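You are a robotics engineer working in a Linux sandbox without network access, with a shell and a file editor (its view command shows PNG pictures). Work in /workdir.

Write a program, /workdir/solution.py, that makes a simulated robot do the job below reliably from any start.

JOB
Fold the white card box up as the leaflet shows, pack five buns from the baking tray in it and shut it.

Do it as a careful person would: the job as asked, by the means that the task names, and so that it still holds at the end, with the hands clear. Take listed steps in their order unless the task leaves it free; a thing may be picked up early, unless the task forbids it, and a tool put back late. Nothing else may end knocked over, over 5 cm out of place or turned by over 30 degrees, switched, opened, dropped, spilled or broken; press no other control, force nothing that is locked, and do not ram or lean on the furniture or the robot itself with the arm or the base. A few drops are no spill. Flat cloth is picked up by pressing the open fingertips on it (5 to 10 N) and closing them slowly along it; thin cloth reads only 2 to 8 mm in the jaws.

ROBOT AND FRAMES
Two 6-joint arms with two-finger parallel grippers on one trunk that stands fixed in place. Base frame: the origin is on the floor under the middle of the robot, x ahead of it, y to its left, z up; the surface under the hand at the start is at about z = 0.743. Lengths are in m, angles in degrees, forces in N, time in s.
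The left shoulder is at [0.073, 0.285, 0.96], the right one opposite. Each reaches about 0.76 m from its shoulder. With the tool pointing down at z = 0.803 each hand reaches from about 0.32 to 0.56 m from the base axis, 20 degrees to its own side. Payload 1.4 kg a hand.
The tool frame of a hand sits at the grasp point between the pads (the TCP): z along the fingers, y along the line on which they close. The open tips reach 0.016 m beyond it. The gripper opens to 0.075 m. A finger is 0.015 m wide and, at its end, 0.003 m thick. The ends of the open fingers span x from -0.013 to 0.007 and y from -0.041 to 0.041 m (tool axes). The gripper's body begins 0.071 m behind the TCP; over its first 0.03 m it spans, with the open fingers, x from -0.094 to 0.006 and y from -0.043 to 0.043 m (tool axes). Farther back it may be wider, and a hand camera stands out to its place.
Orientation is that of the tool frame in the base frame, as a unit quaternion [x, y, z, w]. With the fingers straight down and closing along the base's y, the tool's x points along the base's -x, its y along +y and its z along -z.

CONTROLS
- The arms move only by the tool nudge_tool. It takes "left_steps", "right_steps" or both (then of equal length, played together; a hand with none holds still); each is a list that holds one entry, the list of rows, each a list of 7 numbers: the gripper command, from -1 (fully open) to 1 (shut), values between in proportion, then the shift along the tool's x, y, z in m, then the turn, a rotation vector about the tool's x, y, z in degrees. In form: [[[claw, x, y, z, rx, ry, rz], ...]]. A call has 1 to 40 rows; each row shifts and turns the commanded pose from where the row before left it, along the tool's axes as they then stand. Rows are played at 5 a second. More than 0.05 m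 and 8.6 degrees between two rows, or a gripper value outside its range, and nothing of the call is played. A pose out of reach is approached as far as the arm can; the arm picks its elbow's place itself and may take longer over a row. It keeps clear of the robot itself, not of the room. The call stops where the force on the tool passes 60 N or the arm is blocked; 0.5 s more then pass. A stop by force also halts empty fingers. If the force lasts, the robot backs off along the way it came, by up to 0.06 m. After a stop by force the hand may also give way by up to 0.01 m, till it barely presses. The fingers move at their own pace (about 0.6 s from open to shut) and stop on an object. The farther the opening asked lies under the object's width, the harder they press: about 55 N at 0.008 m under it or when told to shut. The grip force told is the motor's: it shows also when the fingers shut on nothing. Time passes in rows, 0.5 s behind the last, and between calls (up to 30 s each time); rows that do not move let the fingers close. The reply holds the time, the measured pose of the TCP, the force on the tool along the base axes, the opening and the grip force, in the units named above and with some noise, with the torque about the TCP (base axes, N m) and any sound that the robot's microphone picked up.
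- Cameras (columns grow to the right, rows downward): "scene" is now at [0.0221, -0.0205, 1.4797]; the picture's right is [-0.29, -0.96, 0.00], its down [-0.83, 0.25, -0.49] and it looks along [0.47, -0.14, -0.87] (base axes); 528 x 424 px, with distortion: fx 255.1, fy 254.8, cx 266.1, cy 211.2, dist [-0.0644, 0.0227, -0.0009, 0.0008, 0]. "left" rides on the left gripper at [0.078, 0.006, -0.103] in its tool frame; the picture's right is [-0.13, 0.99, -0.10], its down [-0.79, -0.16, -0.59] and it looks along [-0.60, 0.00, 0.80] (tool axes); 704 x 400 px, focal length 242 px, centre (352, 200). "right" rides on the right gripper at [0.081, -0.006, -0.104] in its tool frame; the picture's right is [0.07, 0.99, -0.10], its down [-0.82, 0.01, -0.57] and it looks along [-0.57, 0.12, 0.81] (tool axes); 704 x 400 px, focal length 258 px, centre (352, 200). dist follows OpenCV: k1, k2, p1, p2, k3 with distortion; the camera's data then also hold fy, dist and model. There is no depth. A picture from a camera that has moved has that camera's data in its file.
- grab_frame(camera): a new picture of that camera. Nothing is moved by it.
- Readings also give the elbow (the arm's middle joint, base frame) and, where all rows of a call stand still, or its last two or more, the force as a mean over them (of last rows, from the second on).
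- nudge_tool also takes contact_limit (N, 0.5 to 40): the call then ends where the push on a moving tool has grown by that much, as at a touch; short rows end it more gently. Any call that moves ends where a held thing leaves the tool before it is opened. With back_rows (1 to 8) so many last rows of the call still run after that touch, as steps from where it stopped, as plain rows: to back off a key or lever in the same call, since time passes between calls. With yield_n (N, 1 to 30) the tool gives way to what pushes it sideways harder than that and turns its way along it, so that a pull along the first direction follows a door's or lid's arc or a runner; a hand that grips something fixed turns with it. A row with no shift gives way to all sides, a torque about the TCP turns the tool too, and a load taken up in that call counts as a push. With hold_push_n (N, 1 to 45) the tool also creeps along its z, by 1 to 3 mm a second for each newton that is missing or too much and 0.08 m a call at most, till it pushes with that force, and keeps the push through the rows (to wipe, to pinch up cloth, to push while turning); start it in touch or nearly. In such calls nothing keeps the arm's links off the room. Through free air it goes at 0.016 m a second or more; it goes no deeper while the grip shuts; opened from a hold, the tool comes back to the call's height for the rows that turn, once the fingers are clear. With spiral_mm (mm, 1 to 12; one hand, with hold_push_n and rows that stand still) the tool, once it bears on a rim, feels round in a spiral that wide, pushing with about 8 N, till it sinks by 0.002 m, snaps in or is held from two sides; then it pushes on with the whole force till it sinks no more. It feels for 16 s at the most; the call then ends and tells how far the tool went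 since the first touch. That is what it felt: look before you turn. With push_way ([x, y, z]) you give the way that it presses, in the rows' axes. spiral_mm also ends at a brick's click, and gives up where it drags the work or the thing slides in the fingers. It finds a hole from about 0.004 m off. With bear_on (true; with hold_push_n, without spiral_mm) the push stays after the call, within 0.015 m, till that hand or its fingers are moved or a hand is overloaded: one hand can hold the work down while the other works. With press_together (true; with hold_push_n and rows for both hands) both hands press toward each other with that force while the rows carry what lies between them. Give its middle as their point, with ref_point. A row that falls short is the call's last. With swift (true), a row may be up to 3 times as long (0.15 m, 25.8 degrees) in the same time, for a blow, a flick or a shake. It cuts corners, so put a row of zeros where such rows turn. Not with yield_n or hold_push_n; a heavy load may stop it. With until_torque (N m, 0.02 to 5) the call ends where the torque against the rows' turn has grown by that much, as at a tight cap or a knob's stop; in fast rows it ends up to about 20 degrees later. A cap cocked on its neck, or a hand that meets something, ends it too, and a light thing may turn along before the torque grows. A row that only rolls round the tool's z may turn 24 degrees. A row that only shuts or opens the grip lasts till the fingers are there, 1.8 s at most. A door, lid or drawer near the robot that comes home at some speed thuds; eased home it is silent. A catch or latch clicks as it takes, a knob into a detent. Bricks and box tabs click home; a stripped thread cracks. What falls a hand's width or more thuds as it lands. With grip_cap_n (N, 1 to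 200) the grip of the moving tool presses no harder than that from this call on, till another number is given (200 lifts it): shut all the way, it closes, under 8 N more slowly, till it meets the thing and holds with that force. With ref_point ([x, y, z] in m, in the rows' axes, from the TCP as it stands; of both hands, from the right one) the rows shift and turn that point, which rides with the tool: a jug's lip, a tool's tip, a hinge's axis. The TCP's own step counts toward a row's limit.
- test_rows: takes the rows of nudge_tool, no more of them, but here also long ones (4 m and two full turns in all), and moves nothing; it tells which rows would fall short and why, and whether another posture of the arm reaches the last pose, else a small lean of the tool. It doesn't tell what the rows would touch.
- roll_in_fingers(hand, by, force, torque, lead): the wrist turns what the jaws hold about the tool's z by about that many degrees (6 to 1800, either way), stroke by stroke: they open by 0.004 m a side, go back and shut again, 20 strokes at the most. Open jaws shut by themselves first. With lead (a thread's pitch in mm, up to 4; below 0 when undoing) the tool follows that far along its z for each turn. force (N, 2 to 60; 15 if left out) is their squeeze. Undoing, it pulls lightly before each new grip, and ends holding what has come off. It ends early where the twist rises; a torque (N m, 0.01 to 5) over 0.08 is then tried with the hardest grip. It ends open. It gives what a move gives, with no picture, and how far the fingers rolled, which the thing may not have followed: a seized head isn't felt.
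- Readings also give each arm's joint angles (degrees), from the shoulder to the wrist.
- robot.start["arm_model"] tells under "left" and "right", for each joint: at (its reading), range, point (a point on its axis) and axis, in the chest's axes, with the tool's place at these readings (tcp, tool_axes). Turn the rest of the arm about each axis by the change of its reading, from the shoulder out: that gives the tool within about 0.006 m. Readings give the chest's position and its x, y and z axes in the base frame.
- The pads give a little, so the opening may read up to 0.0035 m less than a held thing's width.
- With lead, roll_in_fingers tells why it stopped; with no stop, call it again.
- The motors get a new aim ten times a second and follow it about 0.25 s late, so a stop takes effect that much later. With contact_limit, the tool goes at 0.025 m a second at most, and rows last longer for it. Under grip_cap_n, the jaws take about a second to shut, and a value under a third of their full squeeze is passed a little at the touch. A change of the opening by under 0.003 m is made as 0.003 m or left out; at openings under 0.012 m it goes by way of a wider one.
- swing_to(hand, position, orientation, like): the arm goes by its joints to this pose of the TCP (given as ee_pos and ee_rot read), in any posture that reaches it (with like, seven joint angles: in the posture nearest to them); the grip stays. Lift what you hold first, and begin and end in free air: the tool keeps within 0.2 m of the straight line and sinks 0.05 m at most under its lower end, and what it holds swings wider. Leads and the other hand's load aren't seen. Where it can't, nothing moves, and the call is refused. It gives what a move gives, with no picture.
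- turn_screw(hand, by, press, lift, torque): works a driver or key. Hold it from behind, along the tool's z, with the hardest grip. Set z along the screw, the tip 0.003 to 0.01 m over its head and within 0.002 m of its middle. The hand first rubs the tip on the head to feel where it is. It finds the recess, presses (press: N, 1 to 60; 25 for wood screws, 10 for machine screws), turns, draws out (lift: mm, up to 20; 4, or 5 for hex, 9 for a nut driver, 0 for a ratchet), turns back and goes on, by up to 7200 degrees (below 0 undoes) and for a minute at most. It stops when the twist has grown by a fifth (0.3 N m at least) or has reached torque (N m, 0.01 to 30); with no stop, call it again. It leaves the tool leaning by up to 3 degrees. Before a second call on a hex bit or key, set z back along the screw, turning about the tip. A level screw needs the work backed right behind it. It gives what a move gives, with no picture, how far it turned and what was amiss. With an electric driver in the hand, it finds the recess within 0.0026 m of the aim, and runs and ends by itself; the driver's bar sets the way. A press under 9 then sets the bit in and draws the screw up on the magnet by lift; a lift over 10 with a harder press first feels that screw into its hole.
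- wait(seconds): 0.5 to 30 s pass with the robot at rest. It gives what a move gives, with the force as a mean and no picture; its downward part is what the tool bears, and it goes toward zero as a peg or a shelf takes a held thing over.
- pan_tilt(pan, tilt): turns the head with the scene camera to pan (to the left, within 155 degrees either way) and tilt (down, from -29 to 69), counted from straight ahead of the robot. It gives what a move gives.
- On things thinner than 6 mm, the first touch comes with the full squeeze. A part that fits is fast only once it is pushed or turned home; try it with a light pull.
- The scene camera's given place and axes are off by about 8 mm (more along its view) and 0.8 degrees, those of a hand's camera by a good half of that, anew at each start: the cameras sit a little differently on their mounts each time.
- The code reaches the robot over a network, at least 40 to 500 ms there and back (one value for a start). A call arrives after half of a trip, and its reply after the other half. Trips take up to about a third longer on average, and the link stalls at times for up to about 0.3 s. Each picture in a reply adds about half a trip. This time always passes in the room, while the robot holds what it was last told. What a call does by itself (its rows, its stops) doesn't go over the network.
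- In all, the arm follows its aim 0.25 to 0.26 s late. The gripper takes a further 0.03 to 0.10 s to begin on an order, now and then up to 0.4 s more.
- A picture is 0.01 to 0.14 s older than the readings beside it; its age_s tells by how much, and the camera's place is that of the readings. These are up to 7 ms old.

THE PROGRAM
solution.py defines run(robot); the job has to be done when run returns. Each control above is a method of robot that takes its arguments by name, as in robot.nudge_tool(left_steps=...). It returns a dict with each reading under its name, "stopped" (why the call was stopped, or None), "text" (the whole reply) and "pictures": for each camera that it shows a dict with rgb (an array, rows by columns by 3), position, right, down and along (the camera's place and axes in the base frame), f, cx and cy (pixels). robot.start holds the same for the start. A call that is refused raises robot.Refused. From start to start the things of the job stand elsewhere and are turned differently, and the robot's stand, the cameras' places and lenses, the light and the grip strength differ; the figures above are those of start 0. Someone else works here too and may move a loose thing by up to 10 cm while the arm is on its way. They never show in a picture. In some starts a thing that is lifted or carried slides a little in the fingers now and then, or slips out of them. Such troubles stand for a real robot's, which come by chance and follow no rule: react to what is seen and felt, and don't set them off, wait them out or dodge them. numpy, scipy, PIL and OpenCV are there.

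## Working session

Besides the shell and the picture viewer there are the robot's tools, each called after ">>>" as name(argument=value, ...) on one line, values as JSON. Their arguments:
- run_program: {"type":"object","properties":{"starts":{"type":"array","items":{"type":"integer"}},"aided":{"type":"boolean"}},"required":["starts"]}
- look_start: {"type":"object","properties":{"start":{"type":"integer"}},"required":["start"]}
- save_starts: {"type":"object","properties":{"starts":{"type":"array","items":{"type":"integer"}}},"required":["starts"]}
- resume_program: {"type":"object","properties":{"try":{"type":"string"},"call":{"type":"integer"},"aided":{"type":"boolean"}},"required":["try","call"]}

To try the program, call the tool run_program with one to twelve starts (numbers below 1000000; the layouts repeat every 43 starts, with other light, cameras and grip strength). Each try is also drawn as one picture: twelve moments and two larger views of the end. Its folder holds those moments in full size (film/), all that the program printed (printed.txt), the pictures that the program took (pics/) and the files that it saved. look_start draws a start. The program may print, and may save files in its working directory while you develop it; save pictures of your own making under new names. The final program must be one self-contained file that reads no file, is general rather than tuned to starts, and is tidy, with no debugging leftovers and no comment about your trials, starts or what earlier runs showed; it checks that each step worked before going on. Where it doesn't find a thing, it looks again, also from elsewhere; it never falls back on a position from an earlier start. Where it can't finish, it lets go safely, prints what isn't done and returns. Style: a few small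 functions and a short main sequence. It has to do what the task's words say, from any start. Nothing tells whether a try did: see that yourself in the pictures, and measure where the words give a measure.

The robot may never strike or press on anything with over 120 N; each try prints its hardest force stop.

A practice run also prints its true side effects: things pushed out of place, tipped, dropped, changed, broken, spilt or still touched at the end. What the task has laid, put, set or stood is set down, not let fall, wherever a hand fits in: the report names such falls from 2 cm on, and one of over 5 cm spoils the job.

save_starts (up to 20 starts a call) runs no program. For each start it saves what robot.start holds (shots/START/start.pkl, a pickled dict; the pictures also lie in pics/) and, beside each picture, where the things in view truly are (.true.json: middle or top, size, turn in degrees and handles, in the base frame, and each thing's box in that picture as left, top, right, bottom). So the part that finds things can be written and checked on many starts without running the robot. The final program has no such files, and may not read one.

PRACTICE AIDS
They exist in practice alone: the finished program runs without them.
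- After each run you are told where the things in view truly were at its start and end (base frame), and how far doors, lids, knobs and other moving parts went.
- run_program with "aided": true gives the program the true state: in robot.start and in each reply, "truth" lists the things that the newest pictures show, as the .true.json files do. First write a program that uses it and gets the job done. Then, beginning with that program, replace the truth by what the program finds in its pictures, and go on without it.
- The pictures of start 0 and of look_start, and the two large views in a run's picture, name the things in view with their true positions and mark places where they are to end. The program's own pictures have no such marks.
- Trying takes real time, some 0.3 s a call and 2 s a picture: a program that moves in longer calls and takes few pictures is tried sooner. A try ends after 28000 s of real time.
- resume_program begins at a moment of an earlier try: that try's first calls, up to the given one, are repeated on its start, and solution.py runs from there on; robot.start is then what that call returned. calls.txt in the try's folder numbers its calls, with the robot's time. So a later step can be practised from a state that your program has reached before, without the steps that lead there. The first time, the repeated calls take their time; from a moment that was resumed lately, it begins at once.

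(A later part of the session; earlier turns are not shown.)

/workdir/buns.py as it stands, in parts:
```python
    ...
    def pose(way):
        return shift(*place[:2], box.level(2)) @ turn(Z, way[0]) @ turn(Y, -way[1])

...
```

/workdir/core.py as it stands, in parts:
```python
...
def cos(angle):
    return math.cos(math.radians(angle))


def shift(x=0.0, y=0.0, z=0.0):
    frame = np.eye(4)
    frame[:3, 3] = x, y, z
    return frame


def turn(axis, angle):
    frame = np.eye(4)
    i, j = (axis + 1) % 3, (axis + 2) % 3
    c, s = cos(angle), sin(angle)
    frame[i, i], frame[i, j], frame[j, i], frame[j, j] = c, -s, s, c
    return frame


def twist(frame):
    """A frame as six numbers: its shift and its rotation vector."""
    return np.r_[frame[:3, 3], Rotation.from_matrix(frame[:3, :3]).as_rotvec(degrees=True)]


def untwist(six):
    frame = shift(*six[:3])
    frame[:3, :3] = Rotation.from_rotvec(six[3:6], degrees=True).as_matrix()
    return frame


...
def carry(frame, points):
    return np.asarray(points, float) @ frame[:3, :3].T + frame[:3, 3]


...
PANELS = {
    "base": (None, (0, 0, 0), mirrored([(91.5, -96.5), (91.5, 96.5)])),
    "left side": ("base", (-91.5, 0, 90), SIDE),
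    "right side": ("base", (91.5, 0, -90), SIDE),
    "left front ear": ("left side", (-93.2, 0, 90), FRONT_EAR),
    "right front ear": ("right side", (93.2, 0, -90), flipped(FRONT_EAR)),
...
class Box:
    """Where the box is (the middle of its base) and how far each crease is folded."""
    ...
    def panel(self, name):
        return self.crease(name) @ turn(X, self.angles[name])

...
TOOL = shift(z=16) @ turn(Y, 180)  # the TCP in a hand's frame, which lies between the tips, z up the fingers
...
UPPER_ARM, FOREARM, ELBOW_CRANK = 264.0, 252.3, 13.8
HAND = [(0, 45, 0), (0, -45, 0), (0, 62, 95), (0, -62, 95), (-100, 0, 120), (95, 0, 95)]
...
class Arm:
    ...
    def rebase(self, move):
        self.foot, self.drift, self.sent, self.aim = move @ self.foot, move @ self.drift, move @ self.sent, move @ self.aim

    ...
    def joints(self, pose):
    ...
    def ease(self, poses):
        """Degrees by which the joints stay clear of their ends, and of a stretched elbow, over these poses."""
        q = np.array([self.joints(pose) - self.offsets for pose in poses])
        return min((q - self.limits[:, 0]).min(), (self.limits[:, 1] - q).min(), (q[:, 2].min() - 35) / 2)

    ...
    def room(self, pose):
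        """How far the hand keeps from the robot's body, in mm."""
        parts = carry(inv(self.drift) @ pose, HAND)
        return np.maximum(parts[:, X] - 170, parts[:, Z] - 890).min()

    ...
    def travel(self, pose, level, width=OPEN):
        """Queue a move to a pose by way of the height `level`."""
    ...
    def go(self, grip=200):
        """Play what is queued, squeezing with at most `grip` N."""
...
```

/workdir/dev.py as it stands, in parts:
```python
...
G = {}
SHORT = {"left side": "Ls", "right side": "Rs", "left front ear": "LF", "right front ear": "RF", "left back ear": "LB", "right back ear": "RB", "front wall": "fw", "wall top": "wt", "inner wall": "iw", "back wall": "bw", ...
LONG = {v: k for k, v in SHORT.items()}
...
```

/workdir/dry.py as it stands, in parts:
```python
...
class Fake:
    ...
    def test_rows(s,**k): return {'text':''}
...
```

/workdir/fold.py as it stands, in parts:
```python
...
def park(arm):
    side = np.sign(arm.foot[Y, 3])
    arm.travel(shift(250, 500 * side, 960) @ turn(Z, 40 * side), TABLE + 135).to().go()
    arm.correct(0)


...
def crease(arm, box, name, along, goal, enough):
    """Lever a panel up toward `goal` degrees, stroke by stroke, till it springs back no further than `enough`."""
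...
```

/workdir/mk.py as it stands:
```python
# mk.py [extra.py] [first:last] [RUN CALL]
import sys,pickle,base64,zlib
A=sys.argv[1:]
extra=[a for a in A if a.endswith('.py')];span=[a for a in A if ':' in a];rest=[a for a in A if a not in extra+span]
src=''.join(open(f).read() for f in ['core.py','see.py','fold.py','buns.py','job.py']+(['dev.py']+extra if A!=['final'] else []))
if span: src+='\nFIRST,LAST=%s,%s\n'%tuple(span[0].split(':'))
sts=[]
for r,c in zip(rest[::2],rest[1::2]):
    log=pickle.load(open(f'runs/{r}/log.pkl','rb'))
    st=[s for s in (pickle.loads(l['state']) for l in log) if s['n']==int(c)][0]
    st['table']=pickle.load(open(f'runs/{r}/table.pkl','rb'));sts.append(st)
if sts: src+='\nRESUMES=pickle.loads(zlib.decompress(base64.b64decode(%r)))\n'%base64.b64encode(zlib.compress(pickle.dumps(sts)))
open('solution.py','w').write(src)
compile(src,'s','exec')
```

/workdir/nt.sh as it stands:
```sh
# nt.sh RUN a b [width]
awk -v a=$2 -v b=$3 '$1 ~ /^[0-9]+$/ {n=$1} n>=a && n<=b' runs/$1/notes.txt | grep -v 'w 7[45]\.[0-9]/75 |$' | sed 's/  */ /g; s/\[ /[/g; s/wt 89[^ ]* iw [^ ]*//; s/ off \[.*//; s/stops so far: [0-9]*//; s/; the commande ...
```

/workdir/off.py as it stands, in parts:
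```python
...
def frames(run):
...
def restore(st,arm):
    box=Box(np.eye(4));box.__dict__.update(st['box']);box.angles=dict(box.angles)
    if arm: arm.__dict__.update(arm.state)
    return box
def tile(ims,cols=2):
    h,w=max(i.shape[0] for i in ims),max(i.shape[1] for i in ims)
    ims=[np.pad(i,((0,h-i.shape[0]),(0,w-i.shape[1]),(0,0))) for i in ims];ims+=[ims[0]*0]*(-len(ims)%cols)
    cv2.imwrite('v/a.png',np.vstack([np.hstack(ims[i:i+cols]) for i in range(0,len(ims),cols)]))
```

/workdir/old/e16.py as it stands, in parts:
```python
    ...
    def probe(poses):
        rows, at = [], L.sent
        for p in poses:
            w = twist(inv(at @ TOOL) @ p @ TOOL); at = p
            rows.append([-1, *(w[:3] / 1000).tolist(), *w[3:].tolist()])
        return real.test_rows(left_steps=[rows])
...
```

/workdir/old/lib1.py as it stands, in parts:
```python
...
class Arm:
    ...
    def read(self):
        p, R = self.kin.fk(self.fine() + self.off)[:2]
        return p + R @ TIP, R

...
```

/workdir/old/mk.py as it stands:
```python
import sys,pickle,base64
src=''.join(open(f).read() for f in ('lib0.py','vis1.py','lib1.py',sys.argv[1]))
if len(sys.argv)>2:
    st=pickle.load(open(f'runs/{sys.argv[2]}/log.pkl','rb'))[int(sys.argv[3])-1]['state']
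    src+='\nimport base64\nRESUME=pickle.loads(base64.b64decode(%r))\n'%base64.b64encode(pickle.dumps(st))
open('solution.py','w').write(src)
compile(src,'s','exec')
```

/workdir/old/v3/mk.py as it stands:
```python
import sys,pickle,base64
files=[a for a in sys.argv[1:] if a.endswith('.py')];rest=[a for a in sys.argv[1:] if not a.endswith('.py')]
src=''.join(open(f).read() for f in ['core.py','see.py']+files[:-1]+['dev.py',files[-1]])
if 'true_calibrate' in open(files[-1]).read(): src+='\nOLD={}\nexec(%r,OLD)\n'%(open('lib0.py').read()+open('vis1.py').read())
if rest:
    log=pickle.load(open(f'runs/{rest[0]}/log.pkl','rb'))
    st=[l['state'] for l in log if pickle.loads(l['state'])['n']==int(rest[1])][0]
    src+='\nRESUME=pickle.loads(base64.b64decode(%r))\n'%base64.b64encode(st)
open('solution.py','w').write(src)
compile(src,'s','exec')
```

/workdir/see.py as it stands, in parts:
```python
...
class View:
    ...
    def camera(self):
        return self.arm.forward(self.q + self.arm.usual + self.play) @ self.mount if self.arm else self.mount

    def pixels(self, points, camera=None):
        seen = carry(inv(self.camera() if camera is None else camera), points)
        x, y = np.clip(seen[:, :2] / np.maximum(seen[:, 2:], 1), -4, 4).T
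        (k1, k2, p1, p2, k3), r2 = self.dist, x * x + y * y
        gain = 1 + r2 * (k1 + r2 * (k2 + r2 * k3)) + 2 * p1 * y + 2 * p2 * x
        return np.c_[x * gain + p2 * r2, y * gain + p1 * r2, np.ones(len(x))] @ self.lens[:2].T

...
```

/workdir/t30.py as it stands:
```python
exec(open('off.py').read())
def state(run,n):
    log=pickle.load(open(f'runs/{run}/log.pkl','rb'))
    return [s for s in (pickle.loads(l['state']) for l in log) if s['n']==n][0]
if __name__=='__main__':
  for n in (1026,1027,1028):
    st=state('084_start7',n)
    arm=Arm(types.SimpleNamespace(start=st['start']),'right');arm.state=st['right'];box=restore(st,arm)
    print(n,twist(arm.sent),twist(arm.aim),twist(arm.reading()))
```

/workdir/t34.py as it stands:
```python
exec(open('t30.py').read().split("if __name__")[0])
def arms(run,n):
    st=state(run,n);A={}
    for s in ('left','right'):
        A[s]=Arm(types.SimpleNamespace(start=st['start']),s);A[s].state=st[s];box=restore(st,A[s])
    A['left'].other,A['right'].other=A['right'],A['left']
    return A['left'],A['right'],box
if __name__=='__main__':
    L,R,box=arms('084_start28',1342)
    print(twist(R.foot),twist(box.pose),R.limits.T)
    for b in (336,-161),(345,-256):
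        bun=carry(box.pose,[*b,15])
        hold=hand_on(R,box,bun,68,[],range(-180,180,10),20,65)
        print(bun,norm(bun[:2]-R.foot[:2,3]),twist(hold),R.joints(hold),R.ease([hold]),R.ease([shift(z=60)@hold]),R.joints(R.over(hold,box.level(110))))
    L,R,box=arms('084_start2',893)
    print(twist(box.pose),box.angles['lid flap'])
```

```bash
cd /workdir && cat > t41.py <<'E'
exec(open('t34.py').read().split("if __name__")[0]) if 0 else None
src=open('t34.py').read();exec(src[:src.rindex("if __name__")])
L,R,box=arms('088_start8',352)
for a in L,R: a.rebase(inv(a.drift));a.offsets=a.usual=np.zeros(6)
S=np.array([(0,0,0,4),(10,0,40,24),(30,42,100,22),(30,-42,100,22),(70,0,105,26),(-80,0,122,28),(-40,0,135,22),(44,0,140,36),(44,0,183,36)],float)
def spheres(arm,p):
    q=arm.joints(p)
    elbow = arm.foot @ turn(Z, -q[0]) @ shift(20) @ turn(Y, q[1]) @ shift(z=UPPER_ARM)
    wrist = elbow @ turn(Y, q[2] - ELBOW_CRANK) @ shift(z=FOREARM)
    e,w=elbow[:3,3],wrist[:3,3]
    return np.r_[np.c_[carry(p,S[:,:3]),S[:,3]],[[*(w+(e-w)*t),34] for t in (0,.25,.5,1)]]
def sweep(name,stand,out=40):
    side, up = PANELS[name][0], np.sign(PANELS[name][2][1][0])
    def hold(angle):
        posed = Box(box.pose);posed.angles.update({side: stand, name: angle})
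        return posed.panel(name)@shift(33*up,out) @ turn(Y, 90 * up)
    P=[hold(a) for a in range(0,150,10)]
    way=max(turn(Z,90),turn(Z,-90),key=lambda w:L.ease([p@w for p in P]))
    P=[p@way for p in P];P+=[shift(z=40)@P[0],shift(z=40)@P[8]]
    return np.concatenate([spheres(L,p) for p in P]),L.ease(P[:-2])
def gap(A,B): return (norm(A[:,None,:3]-B[None,:,:3],axis=2)-A[:,None,3]-B[None,:,3]).min()
if __name__=='__main__':
  for y in 230,290:
    box.pose=shift(410,y,743)@turn(Z,-1)
    for name,p in ('right front ear',shift(-58,-183,1.5)@turn(Y,-12)@turn(X,23)),('left front ear',shift(65,-183,1.5)@turn(Y,-3)@turn(X,23)):
        A,e=sweep(name,85);A2,e2=sweep(name,89)
        print(y,name,round(e,1),round(e2,1),'gap',round(gap(A,spheres(R,box.pose@p))),round(gap(A2,spheres(R,box.pose@p))),round(R.ease([box.pose@p]),1))
  for name,xs in ('right front ear',(-70,-55,-40,-20,0,70)),('left front ear',(40,70)):
    A,e=sweep(name,89)
    for x in xs:
      res=[]
      for lean,tilt,yaw in itertools.product(range(-20,51,5),range(10,66,5),range(-60,181,15)):
        p=box.pose@shift(x,-187,1.5)@turn(Y,-lean)@turn(X,tilt)@turn(Z,yaw)
        B=spheres(R,p);low=(B[2:,2]-B[2:,3]).min()-743
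        if low>38 and R.ease([p,shift(z=70)@p])>4 and R.room(p)>15: res.append((round(gap(A,B)),lean,tilt,yaw,round(low)))
      print(name,x,sorted(res)[::-1][:3],[r for r in sorted(res)[::-1] if cos(r[1])*cos(r[2])>cos(41)][:2])
E
python3 t41.py
```

```text
230 right front ear 9.7 9.1 gap 20 12 36.0
230 left front ear 36.1 33.6 gap 6 1 9.7
290 right front ear 14.8 16.2 gap 20 12 29.1
290 left front ear 40.3 37.7 gap 6 1 -9.4
right front ear -70 [(66, 30, 10, 135, 38), (61, 25, 20, 135, 41), (61, 15, 30, 150, 41)] [(66, 30, 10, 135, 38), (61, 25, 20, 135, 41)]
right front ear -55 [(53, 30, 10, 135, 38), (51, 15, 30, 150, 41), (49, 25, 20, 135, 41)] [(53, 30, 10, 135, 38), (51, 15, 30, 150, 41)]
right front ear -40 [(42, 30, 10, 135, 38), (42, 20, 25, 150, 40), (39, 15, 30, 150, 41)] [(42, 30, 10, 135, 38), (42, 20, 25, 150, 40)]
right front ear -20 [(30, 20, 25, 150, 40), (28, 30, 10, 135, 38), (28, 25, 20, 150, 38)] [(30, 20, 25, 150, 40), (28, 30, 10, 135, 38)]
right front ear 0 [(20, 25, 20, 150, 38), (18, 30, 10, 135, 38), (18, 20, 25, 150, 40)] [(20, 25, 20, 150, 38), (18, 30, 10, 135, 38)]
right front ear 70 [(3, 25, 20, 150, 38), (0, 20, 25, 150, 40), (0, 10, 30, -30, 40)] [(3, 25, 20, 150, 38), (0, 20, 25, 150, 40)]
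left front ear 40 [(38, -5, 35, 15, 39), (37, -5, 40, 30, 38), (36, 0, 35, 15, 43)] [(38, -5, 35, 15, 39), (37, -5, 40, 30, 38)]
left front ear 70 [(58, 5, 40, 15, 38), (53, 0, 40, 30, 41), (50, 10, 40, 15, 39)] [(58, 5, 40, 15, 38), (53, 0, 40, 30, 41)]
```

```bash
cd /workdir && cat > t42.py <<'E'
src=open('t41.py').read();exec(src[:src.rindex("if __name__")])
# overlay of the sphere model on scene pictures
ims=[]
for run,pick_ in ('088_start18',-3),('088_start35',-3):
    F=[f for f in frames(run) if f[1]=='scene'];st,cam,_,pic=F[pick_]
    L,R,box=arms(run,st['n']);v=View(pic)
    im=cv2.resize(v.rgb[...,::-1],None,fx=3,fy=3,interpolation=cv2.INTER_CUBIC);im=np.uint8(255*(im/255)**.6)
    for a in L,R:
        a.rebase(inv(a.drift))
        for s in spheres(a,a.pose()):
            p=v.pixels(s[None,:3])[0];d=carry(inv(v.camera()),s[:3])[2]
            cv2.circle(im,tuple(np.int32(p*3+1)),int(3*255*s[3]/d),(0,255,0),1)
    ims.append(im[250:800,150:1500])
tile(ims,1)
E
python3 t42.py
```

```text
(no output)
```

View /workdir/v/a.png

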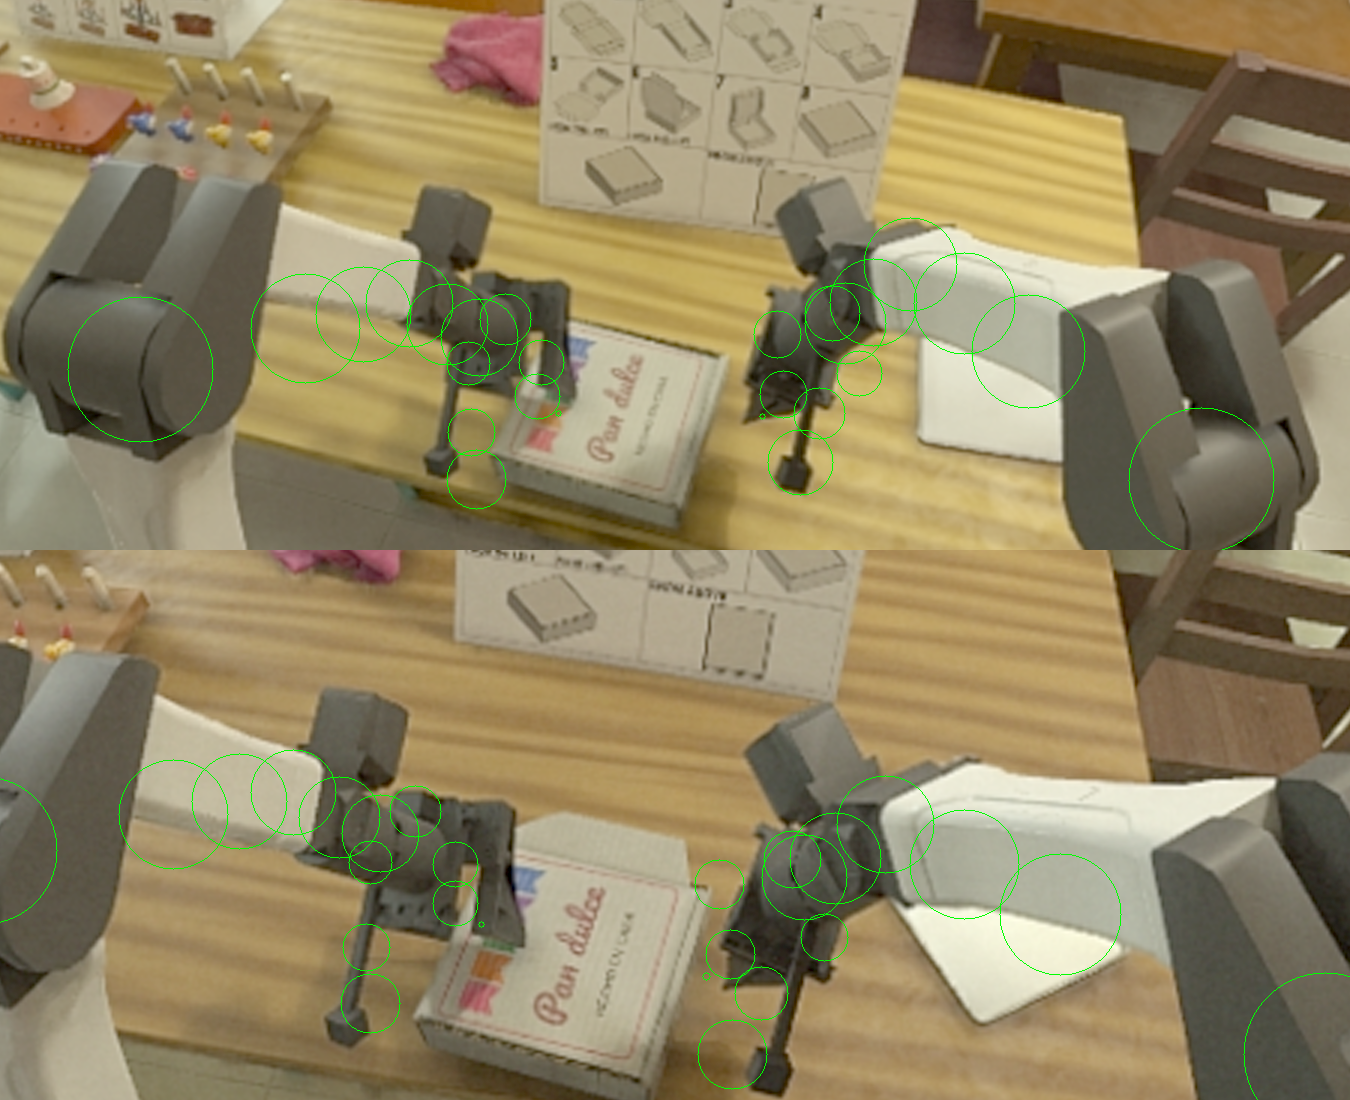

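```bash
cd /workdir && grep -h '^## \(7\|9\|10\)' runs/088_start{0,18,35}/notes.txt | cut -c1-200; python3 strokes.py 088_start35 1026 1400 | cut -c1-150; ./nt.sh 088_start35 1576 1667 | sed 's/, the hardest.*//; s/ w [0-9.\/]*//' | cut -c1-130 | tail -n +2 | awk 'NR<5 || NR>16'
```

```text
## 7 fold_the_wings_and_the_flap call 1323 box 424 139 745 -1 Ls89 Rs89 LF?90 RF?90 LB87 RB87 fw?90 wt?82 iw?97 Lw94 Rw91 fl49
## 9 pack_the_buns call 1517 box 393 132 744 -10 Ls90 Rs?89 LF?90 RF?90 LB88 RB87 fw?90 wt?82 iw?97 bw33 Lw94 Rw91 fl41
## 10 shut_the_lid call 1608 box 393 128 744 -12 Ls90 Rs?90 LF?90 RF?90 LB90 RB90 fw?90 wt?82 iw?97 bw88 lid94 Lw94 Rw?91 fl?86
## 7 fold_the_wings_and_the_flap call 926 box 432 137 751 -1 Ls89 Rs89 LF?90 RF?90 LB86 RB86 fw?90 wt?81 iw?98 Lw92 Rw92 fl52
## 9 pack_the_buns call 1120 box 449 119 751 -6 Ls90 Rs?89 LF?90 RF?90 LB86 RB86 fw?90 wt?81 iw?98 bw31 Lw91 Rw92 fl46
## 10 shut_the_lid call 1211 box 447 118 751 -8 Ls90 Rs?90 LF?90 RF?90 LB89 RB89 fw?90 wt?81 iw?98 bw88 lid?94 Lw91 Rw?92 fl?85
## 7 fold_the_wings_and_the_flap call 1382 box 426 137 743 -1 Ls90 Rs?89 LF90 RF?90 LB87 RB86 fw?90 wt82 iw97 Lw95 Rw?42 fl?46
## 9 pack_the_buns call 1576 box 402 129 743 -9 Ls90 Rs?89 LF?90 RF?90 LB88 RB87 fw?90 wt?82 iw?97 bw33 Lw95 Rw42 fl38
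## 10 shut_the_lid call 1667 box 403 141 743 -9 Ls90 Rs?89 LF?90 RF?90 LB90 RB93 fw?90 wt?82 iw?98 bw90 lid90 Lw95 Rw?-18 fl?91
1035 fl 74/0(1) 69/0(-1) 64/0(-4) 64/7(-4) 59/7(-6) 54/7(-7) 49/7(-7) -> 7
1064 fl 75/7(0) 67/7(-4) 66/4(-4) 66/10(-5) 66/15(-5) 65/22(-6) 64/31(-6) -> 28
1093 fl 75/28(0) 62/28(-5) 56/53(-7) 50/71(-6) 44/86(-5) 75/46(1) 75/46(2) -> 46
1114 Rw 73/0(-3) 66/0(-1) 61/2(-4) 61/8(-3) 56/8(-6) 51/8(-6) 46/8(-5) -> 8
1143 Rw 75/8(-6) 70/8(-7) 66/8(-9) 66/7(-10) 61/7(-13) 56/7(-13) 52/7(-13) -> 7
1172 Rw 73/7(-3) 61/7(4) 52/4(1) 52/9(4) 51/14(4) 48/14(3) 43/14(3) -> 14
1201 Ls 74/89(5) 66/89(2) 55/89(8) 50/89(7) 46/89(7) 41/89(7) 36/89(7) -> 89
1230 Rw 75/14(-7) 68/14(-8) 67/3(-9) 67/8(-11) 66/14(-12) 66/21(-11) 64/30(-12) -> 28
1259 Rw 75/28(-6) 62/28(-11) 57/51(-13) 51/69(-12) 44/80(-9) 74/42(-3) 74/42(1) -> 42 90
1287 Lw 74/0(8) 68/0(11) 66/4(9) 66/9(9) 65/16(7) 64/21(5) 63/31(3) -> 27
1316 Lw 75/27(11) 61/27(3) 56/52(-1) 50/70(-3) 44/86(-4) 75/46(0) 75/46(2) -> 46 22
1337 Lw 75/46(10) 62/47(4) 54/70(-2) 47/88(-3) 39/105(-4) 75/57(0) 75/57(2) -> 57 32
1358 Lw 75/57(9) 59/62(2) 39/107(-10) 25/148(-9) 12/166(-8) 12/165(-3) 75/95(0) -> 95 100
## 7 fold_the_wings_and_the_flap call 1382 box 426 137 743 -1 Ls90 Rs?89 LF90 RF?90 LB87 RB86 fw?90 wt82 iw97 Lw95 Rw?42 fl?46
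1581 2180s r [0 -101 36] err [0 -3 -2 -1 1 -1] | 403 135 743 -9
1591 2190s l [0 281 140] err [0 0 1 0 0 0] | fl39
1593 2192s l [1 259 154] err [1 1 0 0 0 0] F[6 6 0] g0 |
1595 2194s l [1 233 166] err [1 1 0 0 0 0] | lid2
1621 2213s l [0 70 66] err [0 -1 5 -1 0 0] | LB91 RB92 bw91 lid53
1623 2214s l [0 67 62] err [0 -1 6 -1 0 0] F[1 3 6] g0 | LB99 RB99 lid59
1625 2216s r [0 -133 87] err [0 -1 -1 0 0 0] | LB94 RB94 iw98 lid61
1627 2218s r [0 -114 86] err [0 1 0 0 0 0] | LB91 RB91 bw90
1629 2219s r [2 -107 80] err [2 2 2 0 0 0] | LB90 RB90
1631 2221s r [-2 -105 72] err [-2 -2 -1 0 0 0] |
1633 2222s r [-3 -103 62] err [-3 -9 -6 -2 1 0] | fl54
1635 2224s r [-3 -99 57] err [-3 -13 -9 -3 1 0] F[-3 -6 -1] g37 | fl64
1637 2225s r [-3 -92 56] err [-3 -13 -10 -3 1 0] F[-3 -6 -2] g37 | lid60 fl75
1639 2227s r [-2 -80 60] err [-2 -7 -6 -2 0 0] F[-5 -10 -2] g37 | lid58 fl89
1641 2228s r [1 -66 67] err [1 7 3 1 -1 0] F[-4 -6 -2] g37 | fl108
1643 2230s l [0 68 61] err [0 1 8 -2 -1 1] F[-1 3 10] g1 | lid60 fl113
1645 2231s l [0 67 60] err [0 0 9 -2 0 0] F[-5 6 15] g0 | lid62 fl117
1647 2233s l [0 66 58] err [0 0 10 -2 0 0] F[-4 7 19] g0 | LB91 RB92 bw91 lid65 fl116
1649 2234s l [1 66 57] err [1 -1 11 -3 0 0] F[-4 9 19] g0 | lid67 fl114
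1651 2236s l [1 65 55] err [1 -1 13 -3 0 0] F[-5 9 20] g0 | RB91 lid69 fl113
1653 2239s r [1 -135 72] err [1 0 -3 0 0 0] | 404 135 743 -9 LB90 RB93 bw90 lid85 fl94
1655 2240s l [2 62 37] err [2 -4 -3 0 0 0] F[-2 3 15] g0 | bw91 lid89 fl91
1657 2242s l [2 63 38] err [2 -4 1 -1 0 0] F[-4 2 16] g0 |
1659 2243s l [2 63 37] err [2 -4 4 -1 0 0] F[-5 2 16] g0 |
1662 2248s l [0 277 140] err [0 -2 -2 0 0 0] | 403 141 743 -9 lid90
1664 2253s r [-54 -658 216] err [-2 1 2 0 0 0] | bw90 Rw-18
 stays_down 0.77
## 10 shut_the_lid call 1667 box 403 141 743 -9 Ls90 Rs?89 LF?90 RF?90 LB90 RB93 fw?90 wt?82 iw?98 bw90 lid90 Lw95 Rw?-18 fl?91
```

```bash
cd /workdir && cat > t43.py <<'E'
exec(open('off.py').read())
import glob
D=[]
for d in sorted(sum([glob.glob('runs/'+p+'*') for p in sys.argv[1:]],[])):
    log=pickle.load(open(d+'/log.pkl','rb'))
    G_=[i for i,l in enumerate(log) if l['call']=='grab_frame']
    S=lambda i:pickle.loads(log[i]['state'])
    for a,(i,j) in enumerate(zip(G_,G_[1:])):
        if j-i<12 or 'left' not in log[i]['pictures'] or a+2>=len(G_): continue
        st=S(i);box=restore(st,None);aim=st['left']['aim']
        if not 15<carry(inv(box.pose),aim[:3,3])[2]<30: continue
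        name=min(['left side','right side','front wall','inner wall','lid flap','left lid wing','right lid wing'],key=lambda n:norm(carry(inv(box.crease(n)),aim[:3,3])[:2]-({'left side':30,'right side':-30,'left lid wing':100,'right lid wing':-100}.get(n,0),{'inner wall':10,'front wall':33}.get(n,10))))
        N=[k for k in range(i,j) if log[k]['call']=='nudge_tool']
        if any(log[k]['stopped'] and 'left the tool' not in log[k]['stopped'] for k in N): continue
        rows=[(1000*log[k]['left_gripper_width'],S(k)['left']['width'],log[k]['left_grasp_force']) for k in N if S(k)['left']['width']<74]
        ks=[k for k in G_[a+1:a+6] if 'left' in log[k]['pictures']]
        k=next((k for k in ks[1:] if S(k)['box']['angles'][name]!=S(j)['box']['angles'][name]),None)
        if k is None: continue
        D.append(dict(run=d[5:],n=st['n'],name=name,start=box.angles[name],true0=st['true'][name]['now'],rows=rows,est=S(j)['box']['angles'][name],read=S(k)['box']['angles'][name],true=S(k)['true'][name]['now'],views=[(S(m),log[m]['pictures']['left']) for m in ks if m<=k]))
pickle.dump(D,open('strokes.pkl','wb'));print(len(D))
E
python3 t43.py 084 088; cat > t44.py <<'E'
exec(open('off.py').read())
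D=pickle.load(open('strokes.pkl','rb'))
print('misreads',*[f"{i}:{d['run'][2:].replace('_start','.')} {SHORT[d['name']]} e{d['est']:.0f} r{d['read']:.0f} t{d['true']:.0f};" for i,d in enumerate(D) if abs(d['read']-d['true'])>5])
for name in SHORT:
    B=[d for d in D if d['name']==name and d['start']>=8]
    if B: print(SHORT[name],*[f"{d['est']:.0f}{d['true']-d['est']:+.0f}" for d in sorted(B,key=lambda d:d['est'])])
E
python3 t44.py
```

```text
430
misreads 5:4.0 Rs e24 r28 t4; 46:4.12 fw e24 r6 t0; 47:4.12 fw e24 r7 t0; 48:4.12 fw e24 r20 t14; 95:4.28 iw e24 r6 t14; 103:4.28 Rw e24 r20 t13; 149:4.37 fw e24 r8 t0; 151:4.37 fw e38 r25 t19; 170:4.7 iw e24 r6 t13; 190:8.0 Rs e24 r25 t4; 195:8.0 iw e24 r6 t11; 220:8.10 Ls e72 r79 t73; 234:8.10 fl e24 r33 t27; 237:8.10 Rw e24 r33 t27; 238:8.10 Rw e55 r49 t41; 257:8.18 iw e24 r8 t14; 258:8.18 iw e42 r10 t21; 259:8.18 iw e45 r23 t29; 275:8.2 Rs e24 r6 t0; 289:8.2 iw e24 r6 t12; 308:8.20 iw e73 r77 t71; 328:8.28 iw e24 r6 t14; 333:8.28 fw e24 r89 t0; 336:8.28 Rw e24 r19 t11; 356:8.35 iw e72 r76 t68; 368:8.35 Rw e52 r90 t42; 370:8.35 Lw e51 r22 t46; 371:8.35 Lw e55 r32 t57; 382:8.37 iw e24 r9 t14; 383:8.37 iw e45 r16 t22; 414:8.9 iw e24 r7 t13;
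Ls 32-6 39-4 40-5 40-6 40-7 40-4 40-5 40-5 41-6 42-14 42-9 43-19 44-11 44-13 46-15 47-16 47-5 47-16 47-16 47-14 50-6 50-7 51-6 52-8 53-5 54-6 68-8 70-2 70-7 71-2 71-4 71-0 71+5 71-3 71+1 72-1 72+6 72+3 72+4 72+1 72+4 72+4 73+5 73+6 73+3 74+6 74+5 74+8 75+6 75+6 75+7 75+7 75+5 75+8 75+5 76+7 76+5 77+5
Rs 38-7 38-7 38-13 40-6 40-7 41-9 41-6 43-15 43-25 44-26 45-8 45-16 46-19 46-20 47-22 47-18 47-16 47-18 48-13 48-9 49-16 49-16 50-7 51-11 51-11 51-18 51-14 53-9 54-14 54-9 54-21 54-6 54-13 56-18 58-19 66-8 71-2 71-3 71-2 71-9 71-1 71-2 71-3 71-0 72+1 72+1 72-4 72+1 72+3 72+2 72-3 72+5 73-3 73+6 73-3 73+4 74+6 74+5 74+6 74+4 74+6 74+5 75+7 75+5 75+4 75+4 75+4 75+5 75+5 76+3
fw 34-16 35-11 35-23 36-11 36-13 36-12 36-15 36-13 36-14 37-16 37-13 38-15 38-19 38-12 39-16 39-12 40-11 41-15 42-7
iw 34-13 35-16 35-15 36-14 37-15 40-15 41-11 41-16 41-22 42-21 43-9 43-10 43-25 44-16 45-11 45-16 45-16 45-17 45-24 46-13 46-6 47-13 47-18 47-11 48-9 49-6 51-9 55-11 55-14 55-13 56-13 56-12 56-13 56-13 57-14 71-2 72-4 72+2 72-2 73+4 73-4 73+6 73-0 73+5 73+0 73-2 74+7 74+3 74+5 74+3 74+2 77+9 77+7 78-6
Lw 50-5 50-3 51-7 51-6 51-5 52-8 52-5 54-7 55+2 56-7 58-5 78+5 78+4 78+4 78+17 81+3 81+10 81+10 81+4 81+10 81+13 81+9 81+10 81+12 81+12
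Rw 39-7 39-9 40-7 46-19 48-6 52-9 52-12 53-14 53-13 54-14 54-14 54-13 55-13 63-26 79-2 79+1 79-8 79-8 80+8 80-0 80-10 80+6 80+7 81+4 81+11 81+11 81+12 81+8 81+10 81+3 81+11 81+11
fl 47-5 50-10 51-7 51-6 52-8 53-4 53-5 53-8 54-6 54-5 55-2 55-7 55-8 56-0 57-5
```

```bash
cd /workdir && cat > x6.py <<'E'


def main(left, right, box, table):
    dice, out = np.random.default_rng(1), []
    for arm, sg in (left, 1), (right, -1):
        arm.travel(shift(380, 300 * sg, 900), 0).go()
        for k in range(130):
            y, z = sg * dice.uniform(20, 520), dice.uniform(660, 900)
            if k % 3: y = sg * dice.uniform(150, 400)
            R = turn(Y, -dice.uniform(-15, 35)) @ turn(X, dice.uniform(-25, 25)) @ turn(Z, dice.uniform(-110, 110))
            poses = [shift(x, y, z) @ R for x in range(350, 150, -5)]
            poses = list(itertools.takewhile(lambda p: arm.ease([p]) > 1, poses))
            if len(poses) < 10: continue
            rows, sent = [], arm.sent
            for p in poses:
                way = twist(inv(sent @ TOOL) @ p @ TOOL); sent = p
                rows.append(np.r_[-1, way[:3] / 1000, way[3:]].tolist())
            try:
                out.append((arm.side, poses, arm.robot.real.test_rows(**{arm.side + "_steps": [rows]})["text"]))
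            except arm.robot.Refused as e:
                pass
        park(arm)
    pickle.dump(out, open("probe.pkl", "wb"))
    print(len(out))
E
python3 mk.py x6.py
```

```text
(no output)
```

>>> run_program(starts=[18], aided=true)

```text
start 18: the program ran to its end; ended at 47 s after 262 calls; force stops 0; side effects: none; picture: runs/091_start18/film.png
truly, at the start (base frame, m): white card box middle [0.494, 0.04, 0.751], turned -24.0 degrees; bun middle [0.521, -0.408, 0.766], turned 149.0 degrees; white card box inside top [0.494, 0.042, 0.753], turned -24.0 degrees; bun middle [0.589, -0.396, 0.766], turned -92.0 degrees; bun middle [0.562, -0.315, 0.766], turned 91.0 degrees; bun middle [0.512, -0.265, 0.766], turned -65.0 degrees; bun middle [0.584, -0.248, 0.766], turned 173.0 degrees; white card box left front ear middle [0.338, -0.024, 0.751], turned to -0.0 degrees (shut 90.0, open 0.0); white card box left side middle [0.388, 0.088, 0.751], turned to 0.0 degrees (shut 90.0, open 0.0); white card box front wall middle [0.444, -0.071, 0.751], turned to -0.0 degrees (shut 90.0, open 0.0); white card box wall top middle [0.433, -0.096, 0.751], turned to -0.0 degrees (shut 90.0, open 0.0); white card box inner wall middle [0.421, -0.121, 0.751], turned to 0.0 degrees (shut 90.0, open 0.0); white card box left back ear middle [0.438, 0.198, 0.751], turned to 0.0 degrees (shut 90.0, open 0.0); white card box back wall middle [0.543, 0.151, 0.751], turned to -0.0 degrees (shut 90.0, open 0.0); white card box right front ear middle [0.549, -0.119, 0.751], turned to -0.0 degrees (shut 90.0, open 0.0); white card box right side middle [0.6, -0.008, 0.751], turned to 0.0 degrees (shut 90.0, open 0.0)
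truly, at the end (base frame, m): white card box middle [0.494, 0.04, 0.751], turned -24.0 degrees; bun middle [0.521, -0.408, 0.766], turned 149.0 degrees; white card box inside top [0.494, 0.042, 0.753], turned -24.0 degrees; bun middle [0.589, -0.396, 0.766], turned -92.0 degrees; bun middle [0.562, -0.315, 0.766], turned 91.0 degrees; bun middle [0.512, -0.265, 0.766], turned -65.0 degrees; bun middle [0.584, -0.248, 0.766], turned 173.0 degrees; white card box left lid wing middle [0.496, 0.303, 0.751], turned to 0.0 degrees (shut 90.0, open 0.0); white card box left back ear middle [0.438, 0.198, 0.751], turned to 0.0 degrees (shut 90.0, open 0.0); baking tray middle [0.554, -0.33, 0.754], turned -2.0 degrees
truly, parts that move: white card box left front ear turns from 90 (shut) to 0 (open) degrees: -0 at the start, -0 to -0 on the way, -0 at the end; white card box left side turns from 90 (shut) to 0 (open) degrees: 0 at the start, 0 to 0 on the way, 0 at the end; white card box front wall turns from 90 (shut) to 0 (open) degrees: -0 at the start, -0 to -0 on the way, -0 at the end; white card box wall top turns from 90 (shut) to 0 (open) degrees: -0 at the start, -0 to -0 on the way, -0 at the end; white card box inner wall turns from 90 (shut) to 0 (open) degrees: 0 at the start, 0 to 0 on the way, 0 at the end; white card box left back ear turns from 90 (shut) to 0 (open) degrees: 0 at the start, 0 to 0 on the way, 0 at the end; white card box back wall turns from 90 (shut) to 0 (open) degrees: -0 at the start, -0 to -0 on the way, -0 at the end; white card box right front ear turns from 90 (shut) to 0 (open) degrees: -0 at the start, -0 to -0 on the way, -0 at the end
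247
```

```bash
cd /workdir && cat > t45.py <<'E'
exec(open('off.py').read())
D=pickle.load(open('runs/091_start18/probe.pkl','rb'))
S=pickle.load(open('shots/18/start.pkl','rb'))
A={s:Arm(types.SimpleNamespace(start=S),s) for s in('left','right')}
import collections
print(collections.Counter((re.search(r'\(row \d+: ([^;]*)',t) or [0,'ok'])[1] for _,_,t in D))
hit=[];free=[]
for s,P,t in D:
    m=re.search(r"\(row (\d+): the arm would meet the robot",t)
    if m and int(m[1])>1: hit.append((s,P[int(m[1])-1]))
    elif 'short' not in t: free.append((s,P[-1]))
pickle.dump((hit,free),open('hits.pkl','wb'))
r=np.array([A[s].room(p) for s,p in hit]);print(len(hit),np.percentile(r,[0,5,25,50,75,95,100]),len(free),np.percentile([A[s].room(p) for s,p in free],[0,5,50]))
for i in np.argsort(-r)[:14]:
    s,p=hit[i];print(s,round(r[i]),p[:3,3].round(),A[s].joints(p).round(),carry(p,HAND)[:,0].argmin(),carry(p,[(-100,0,120),(44,0,183)]).round().tolist())
for k in range(6): print(k,np.percentile([A[s].room(p) for s,p in hit if carry(p,HAND)[:,0].argmin()==k] or [0],[0,10,50,90,100]))
E
python3 t45.py
```

```text
Counter({"the arm would meet the robot's body": 209, 'ok': 38})
208 [-98.8 -37.7 -13.9  -7.4  -0.5  19.4  45.3] 38 [-81.3 -74.6 -10. ]
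left 45 [230. 204. 855.] [ 10. -17. 147.  37.  72.  13.] 4 [[112.0, 241.0, 951.0], [244.0, 269.0, 1031.0]]
right 45 [ 315. -393.  697.] [ -1.  51. 166. -67.  72. 103.] 2 [[263.0, -449.0, 834.0], [223.0, -297.0, 831.0]]
right 39 [ 310. -320.  676.] [ 35.  51. 157. -45. 120. -71.] 3 [[260.0, -257.0, 810.0], [214.0, -407.0, 812.0]]
right 32 [ 300. -322.  661.] [ 13.  49. 165. -58. 114.  95.] 2 [[249.0, -453.0, 728.0], [216.0, -336.0, 828.0]]
left 25 [290. 281. 685.] [ 21.  49. 171. -68.  96. -91.] 3 [[266.0, 382.0, 801.0], [191.0, 250.0, 842.0]]
right 24 [290. -95. 685.] [-60.  40. 142. -22.  69.  50.] 2 [[261.0, -203.0, 794.0], [194.0, -70.0, 844.0]]
left 23 [295. 343. 668.] [-17.  51. 168. -67.  68. -90.] 3 [[222.0, 464.0, 733.0], [204.0, 345.0, 833.0]]
left 21 [260. 384. 858.] [-29. -32. 155.  25.  86.  14.] 4 [[139.0, 300.0, 911.0], [197.0, 377.0, 1036.0]]
left 21 [295. 202. 682.] [ 34.  44. 166. -53. 118. 113.] 2 [[226.0, 82.0, 754.0], [194.0, 209.0, 841.0]]
right 21 [ 195. -222.  859.] [-18. -11. 140.  52.  98. -12.] 4 [[102.0, -247.0, 982.0], [249.0, -240.0, 1038.0]]
right 21 [ 235. -276.  749.] [-21.  13. 149.  27.  91.  86.] 2 [[282.0, -367.0, 866.0], [249.0, -227.0, 930.0]]
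right 17 [ 290. -182.  688.] [-38.  43. 167. -66.  84.  41.] 2 [[215.0, -306.0, 744.0], [197.0, -192.0, 851.0]]
right 16 [ 285. -101.  747.] [ -49.   18.  145.    5.   64. -105.] 4 [[186.0, -2.0, 817.0], [221.0, -112.0, 923.0]]
left 15 [190. 333. 873.] [-11. -25. 144.  56.  88. -17.] 4 [[80.0, 346.0, 983.0], [216.0, 331.0, 1059.0]]
0 [-13.9 -13.2  -6.9  10.5  11.4]
1 [-29.3 -20.9  -0.5  10.   12.1]
2 [-59.9 -36.4 -11.4  20.6  44.8]
3 [-24.4 -14.9  -7.8  10.3  39.1]
4 [-98.8 -26.7  -6.9   6.1  45.3]
5 [0. 0. 0. 0. 0.]
```

```bash
cd /workdir && cat > t46.py <<'E'
exec(open('off.py').read())
hit,free=pickle.load(open('hits.pkl','rb'))
P=np.array([p for s,p in hit]);F=np.array([p for s,p in free])
def room(P,v):
    pts=np.array([(v[0],v[1],v[2],1),(v[0],-v[1],v[2],1),(v[3],v[4],v[5],1),(v[3],-v[4],v[5],1),(v[6],0,v[7],1),(44,0,v[8],1)])
    W=P@pts.T
    r=np.array([0,0,v[9],v[9],v[10],v[11]])
    return (np.maximum(W[:,0]-v[12],W[:,2]-v[13])-r).min(1)
v0=np.array([0,42,0,30,60,90,-80,120,170,0,15,35,160,965.])
f=least_squares(lambda v:np.r_[room(P,v),.02*(v-v0)],v0,loss='soft_l1',f_scale=3)
print(f.x.round(),np.percentile(room(P,f.x),[0,5,25,50,75,95,100]),np.percentile(room(F,f.x),[0,5,50]))
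E
python3 t46.py
```

```text
[  25.   21.   67.   36.   28.  219. -110.  142.  273.  -50.  -51.  -27.  203.  934.] [-97.  -31.7  -6.1   0.3   5.2  20.6  40.4] [-94.1 -72.5   4. ]
```

```bash
cd /workdir && cat > t46.py <<'E'
exec(open('off.py').read())
hit,free=pickle.load(open('hits.pkl','rb'))
H=[(0,45,0),(0,-45,0),(20,55,95),(20,-55,95),(-95,0,120),(44,0,183),(44,0,240)];r=np.array([0,0,0,0,0,35,35])
im=np.full((800,1500,3),255,np.uint8)
for col,L in ((0,0,200),hit),((0,160,0),free):
  for s,p in L:
    W=carry(p,H);W[:,0]-=r;W[W[:,2]>1000,0]=999;k=W[:,0].argmin()
    cv2.putText(im,f"{W[k,0]:.0f}{'ttbbcww'[k]}",(int(abs(W[k,1])*2.3),int((1020-W[k,2])*2)),0,.42,col,1,cv2.LINE_AA)
for y in range(0,650,100): cv2.putText(im,f"|{y}",(int(y*2.3),790),0,.5,0,1)
for z in range(650,1010,50): cv2.putText(im,f"{z}",(1455,(1020-z)*2),0,.5,0,1)
cv2.imwrite('v/a.png',im)
E
python3 t46.py
```

```text
(no output)
```

View /workdir/v/a.png

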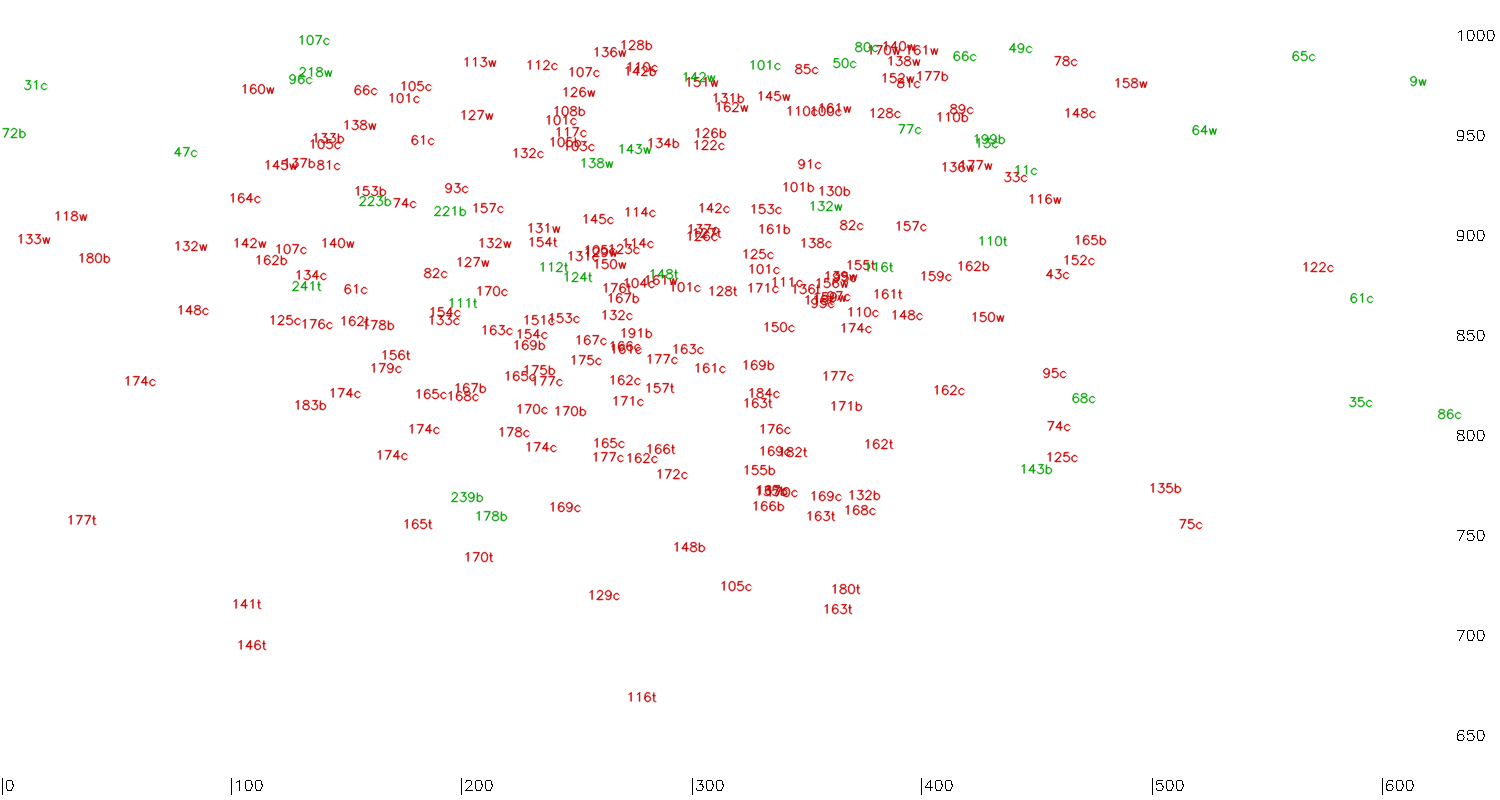

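```bash
cd /workdir && cat > t46.py <<'E'
exec(open('off.py').read())
hit,free=pickle.load(open('hits.pkl','rb'))
P=np.array([p for s,p in hit if 700<p[2,3]<800 and abs(p[1,3])<340]);print(len(P))
def room(P,v,each=False):
    pts=np.array([(0,v[0],0,1),(0,-v[0],0,1),(v[1],v[2],v[3],1),(v[1],-v[2],v[3],1),(v[4],0,120,1),(v[5],v[6],110,1),(v[5],-v[6],110,1),(0,0,183,1)])
    W=P@pts.T
    r=np.maximum(W[:,0]-v[7],W[:,2]-v[8])
    return r if each else r.min(1)
v0=np.array([45,-5,70,95,-100,50,70,170,890.])
print(np.percentile(room(P,v0),[0,5,25,50,75,95,100]))
f=least_squares(lambda v:np.r_[room(P,v),.1*(v-v0)],v0,loss='soft_l1',f_scale=3)
print(f.x.round(),np.percentile(room(P,f.x),[0,5,25,50,75,95,100]),np.bincount(room(P,f.x,1).argmin(1)))
p=untwist([258,-303,780,-10.5,-18.1,-59.4]);q=untwist([216.8-7,266.3,715.7,11.8,-7.3,95.5]);print(room(np.array([p,q]),f.x))
E
python3 t46.py
```

```text
68
[-37.6 -30.9 -20.2 -12.2  -3.2   3.7  15.2]
[  5.  13.  40.  67. -79.  36.  25. 187. 855.] [-23.3 -11.   -2.9  -0.2   3.4  10.4  28.2] [ 3  2 11 17 31  2  2]
[ 13.5 -14.4]
```

```bash
cd /workdir && cat > t44.py <<'E'
exec(open('off.py').read())
D=pickle.load(open('strokes.pkl','rb'))
for name in SHORT:
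    B=[d for d in D if d['name']==name and d['true']>66]
    if B: print(SHORT[name],np.percentile([d['read']-d['true'] for d in B],[0,10,50,90,100]),*[f"{d['true0']:.0f}>{d['true']:.0f}" for d in sorted(B,key=lambda d:d['true0']) if 'wing' in name or 'inner' in name])
E
python3 t44.py; cat ed.py
```

```text
Ls [-1.  -0.8 -0.1  0.3  5.6]
Rs [-1.3 -0.7  0.   0.6  0.8]
iw [-1.9 -1.3 -0.2  4.3  8.2] 33>68 33>74 34>70 34>76 36>69 39>73 40>73 41>77 42>68 42>76 42>71 43>77 43>72 44>79 44>79 44>81 44>78 68>84 69>85
Lw [-3.5 -2.9  1.6  3.   4.9] 29>82 30>82 30>82 43>85 45>91 45>90 46>84 46>91 47>91 49>92 57>95 82>94 82>93 83>93
Rw [-2.  -1.7 -0.6  0.4  2.5] 31>70 32>77 33>80 37>80 39>72 39>87 40>87 40>86 40>85 40>72 41>84 43>90 70>92 72>93 72>91 77>92 80>93 80>93
import re
def sub(f,a,b):
    s=open(f).read(); assert s.count(a)==1,(f,s.count(a),a); open(f,'w').write(s.replace(a,b))
def put(f,name,text):
    """replace the def (top level or method) called name"""
    s=open(f).read()
    m=re.search(r'^( *)def '+name+r'\(.*\n(?:\1 +.*\n|\n(?=\n*\1 +\S))*',s,re.M); assert m,name
    open(f,'w').write(s[:m.start()]+text.lstrip('\n')+s[m.end():])
```

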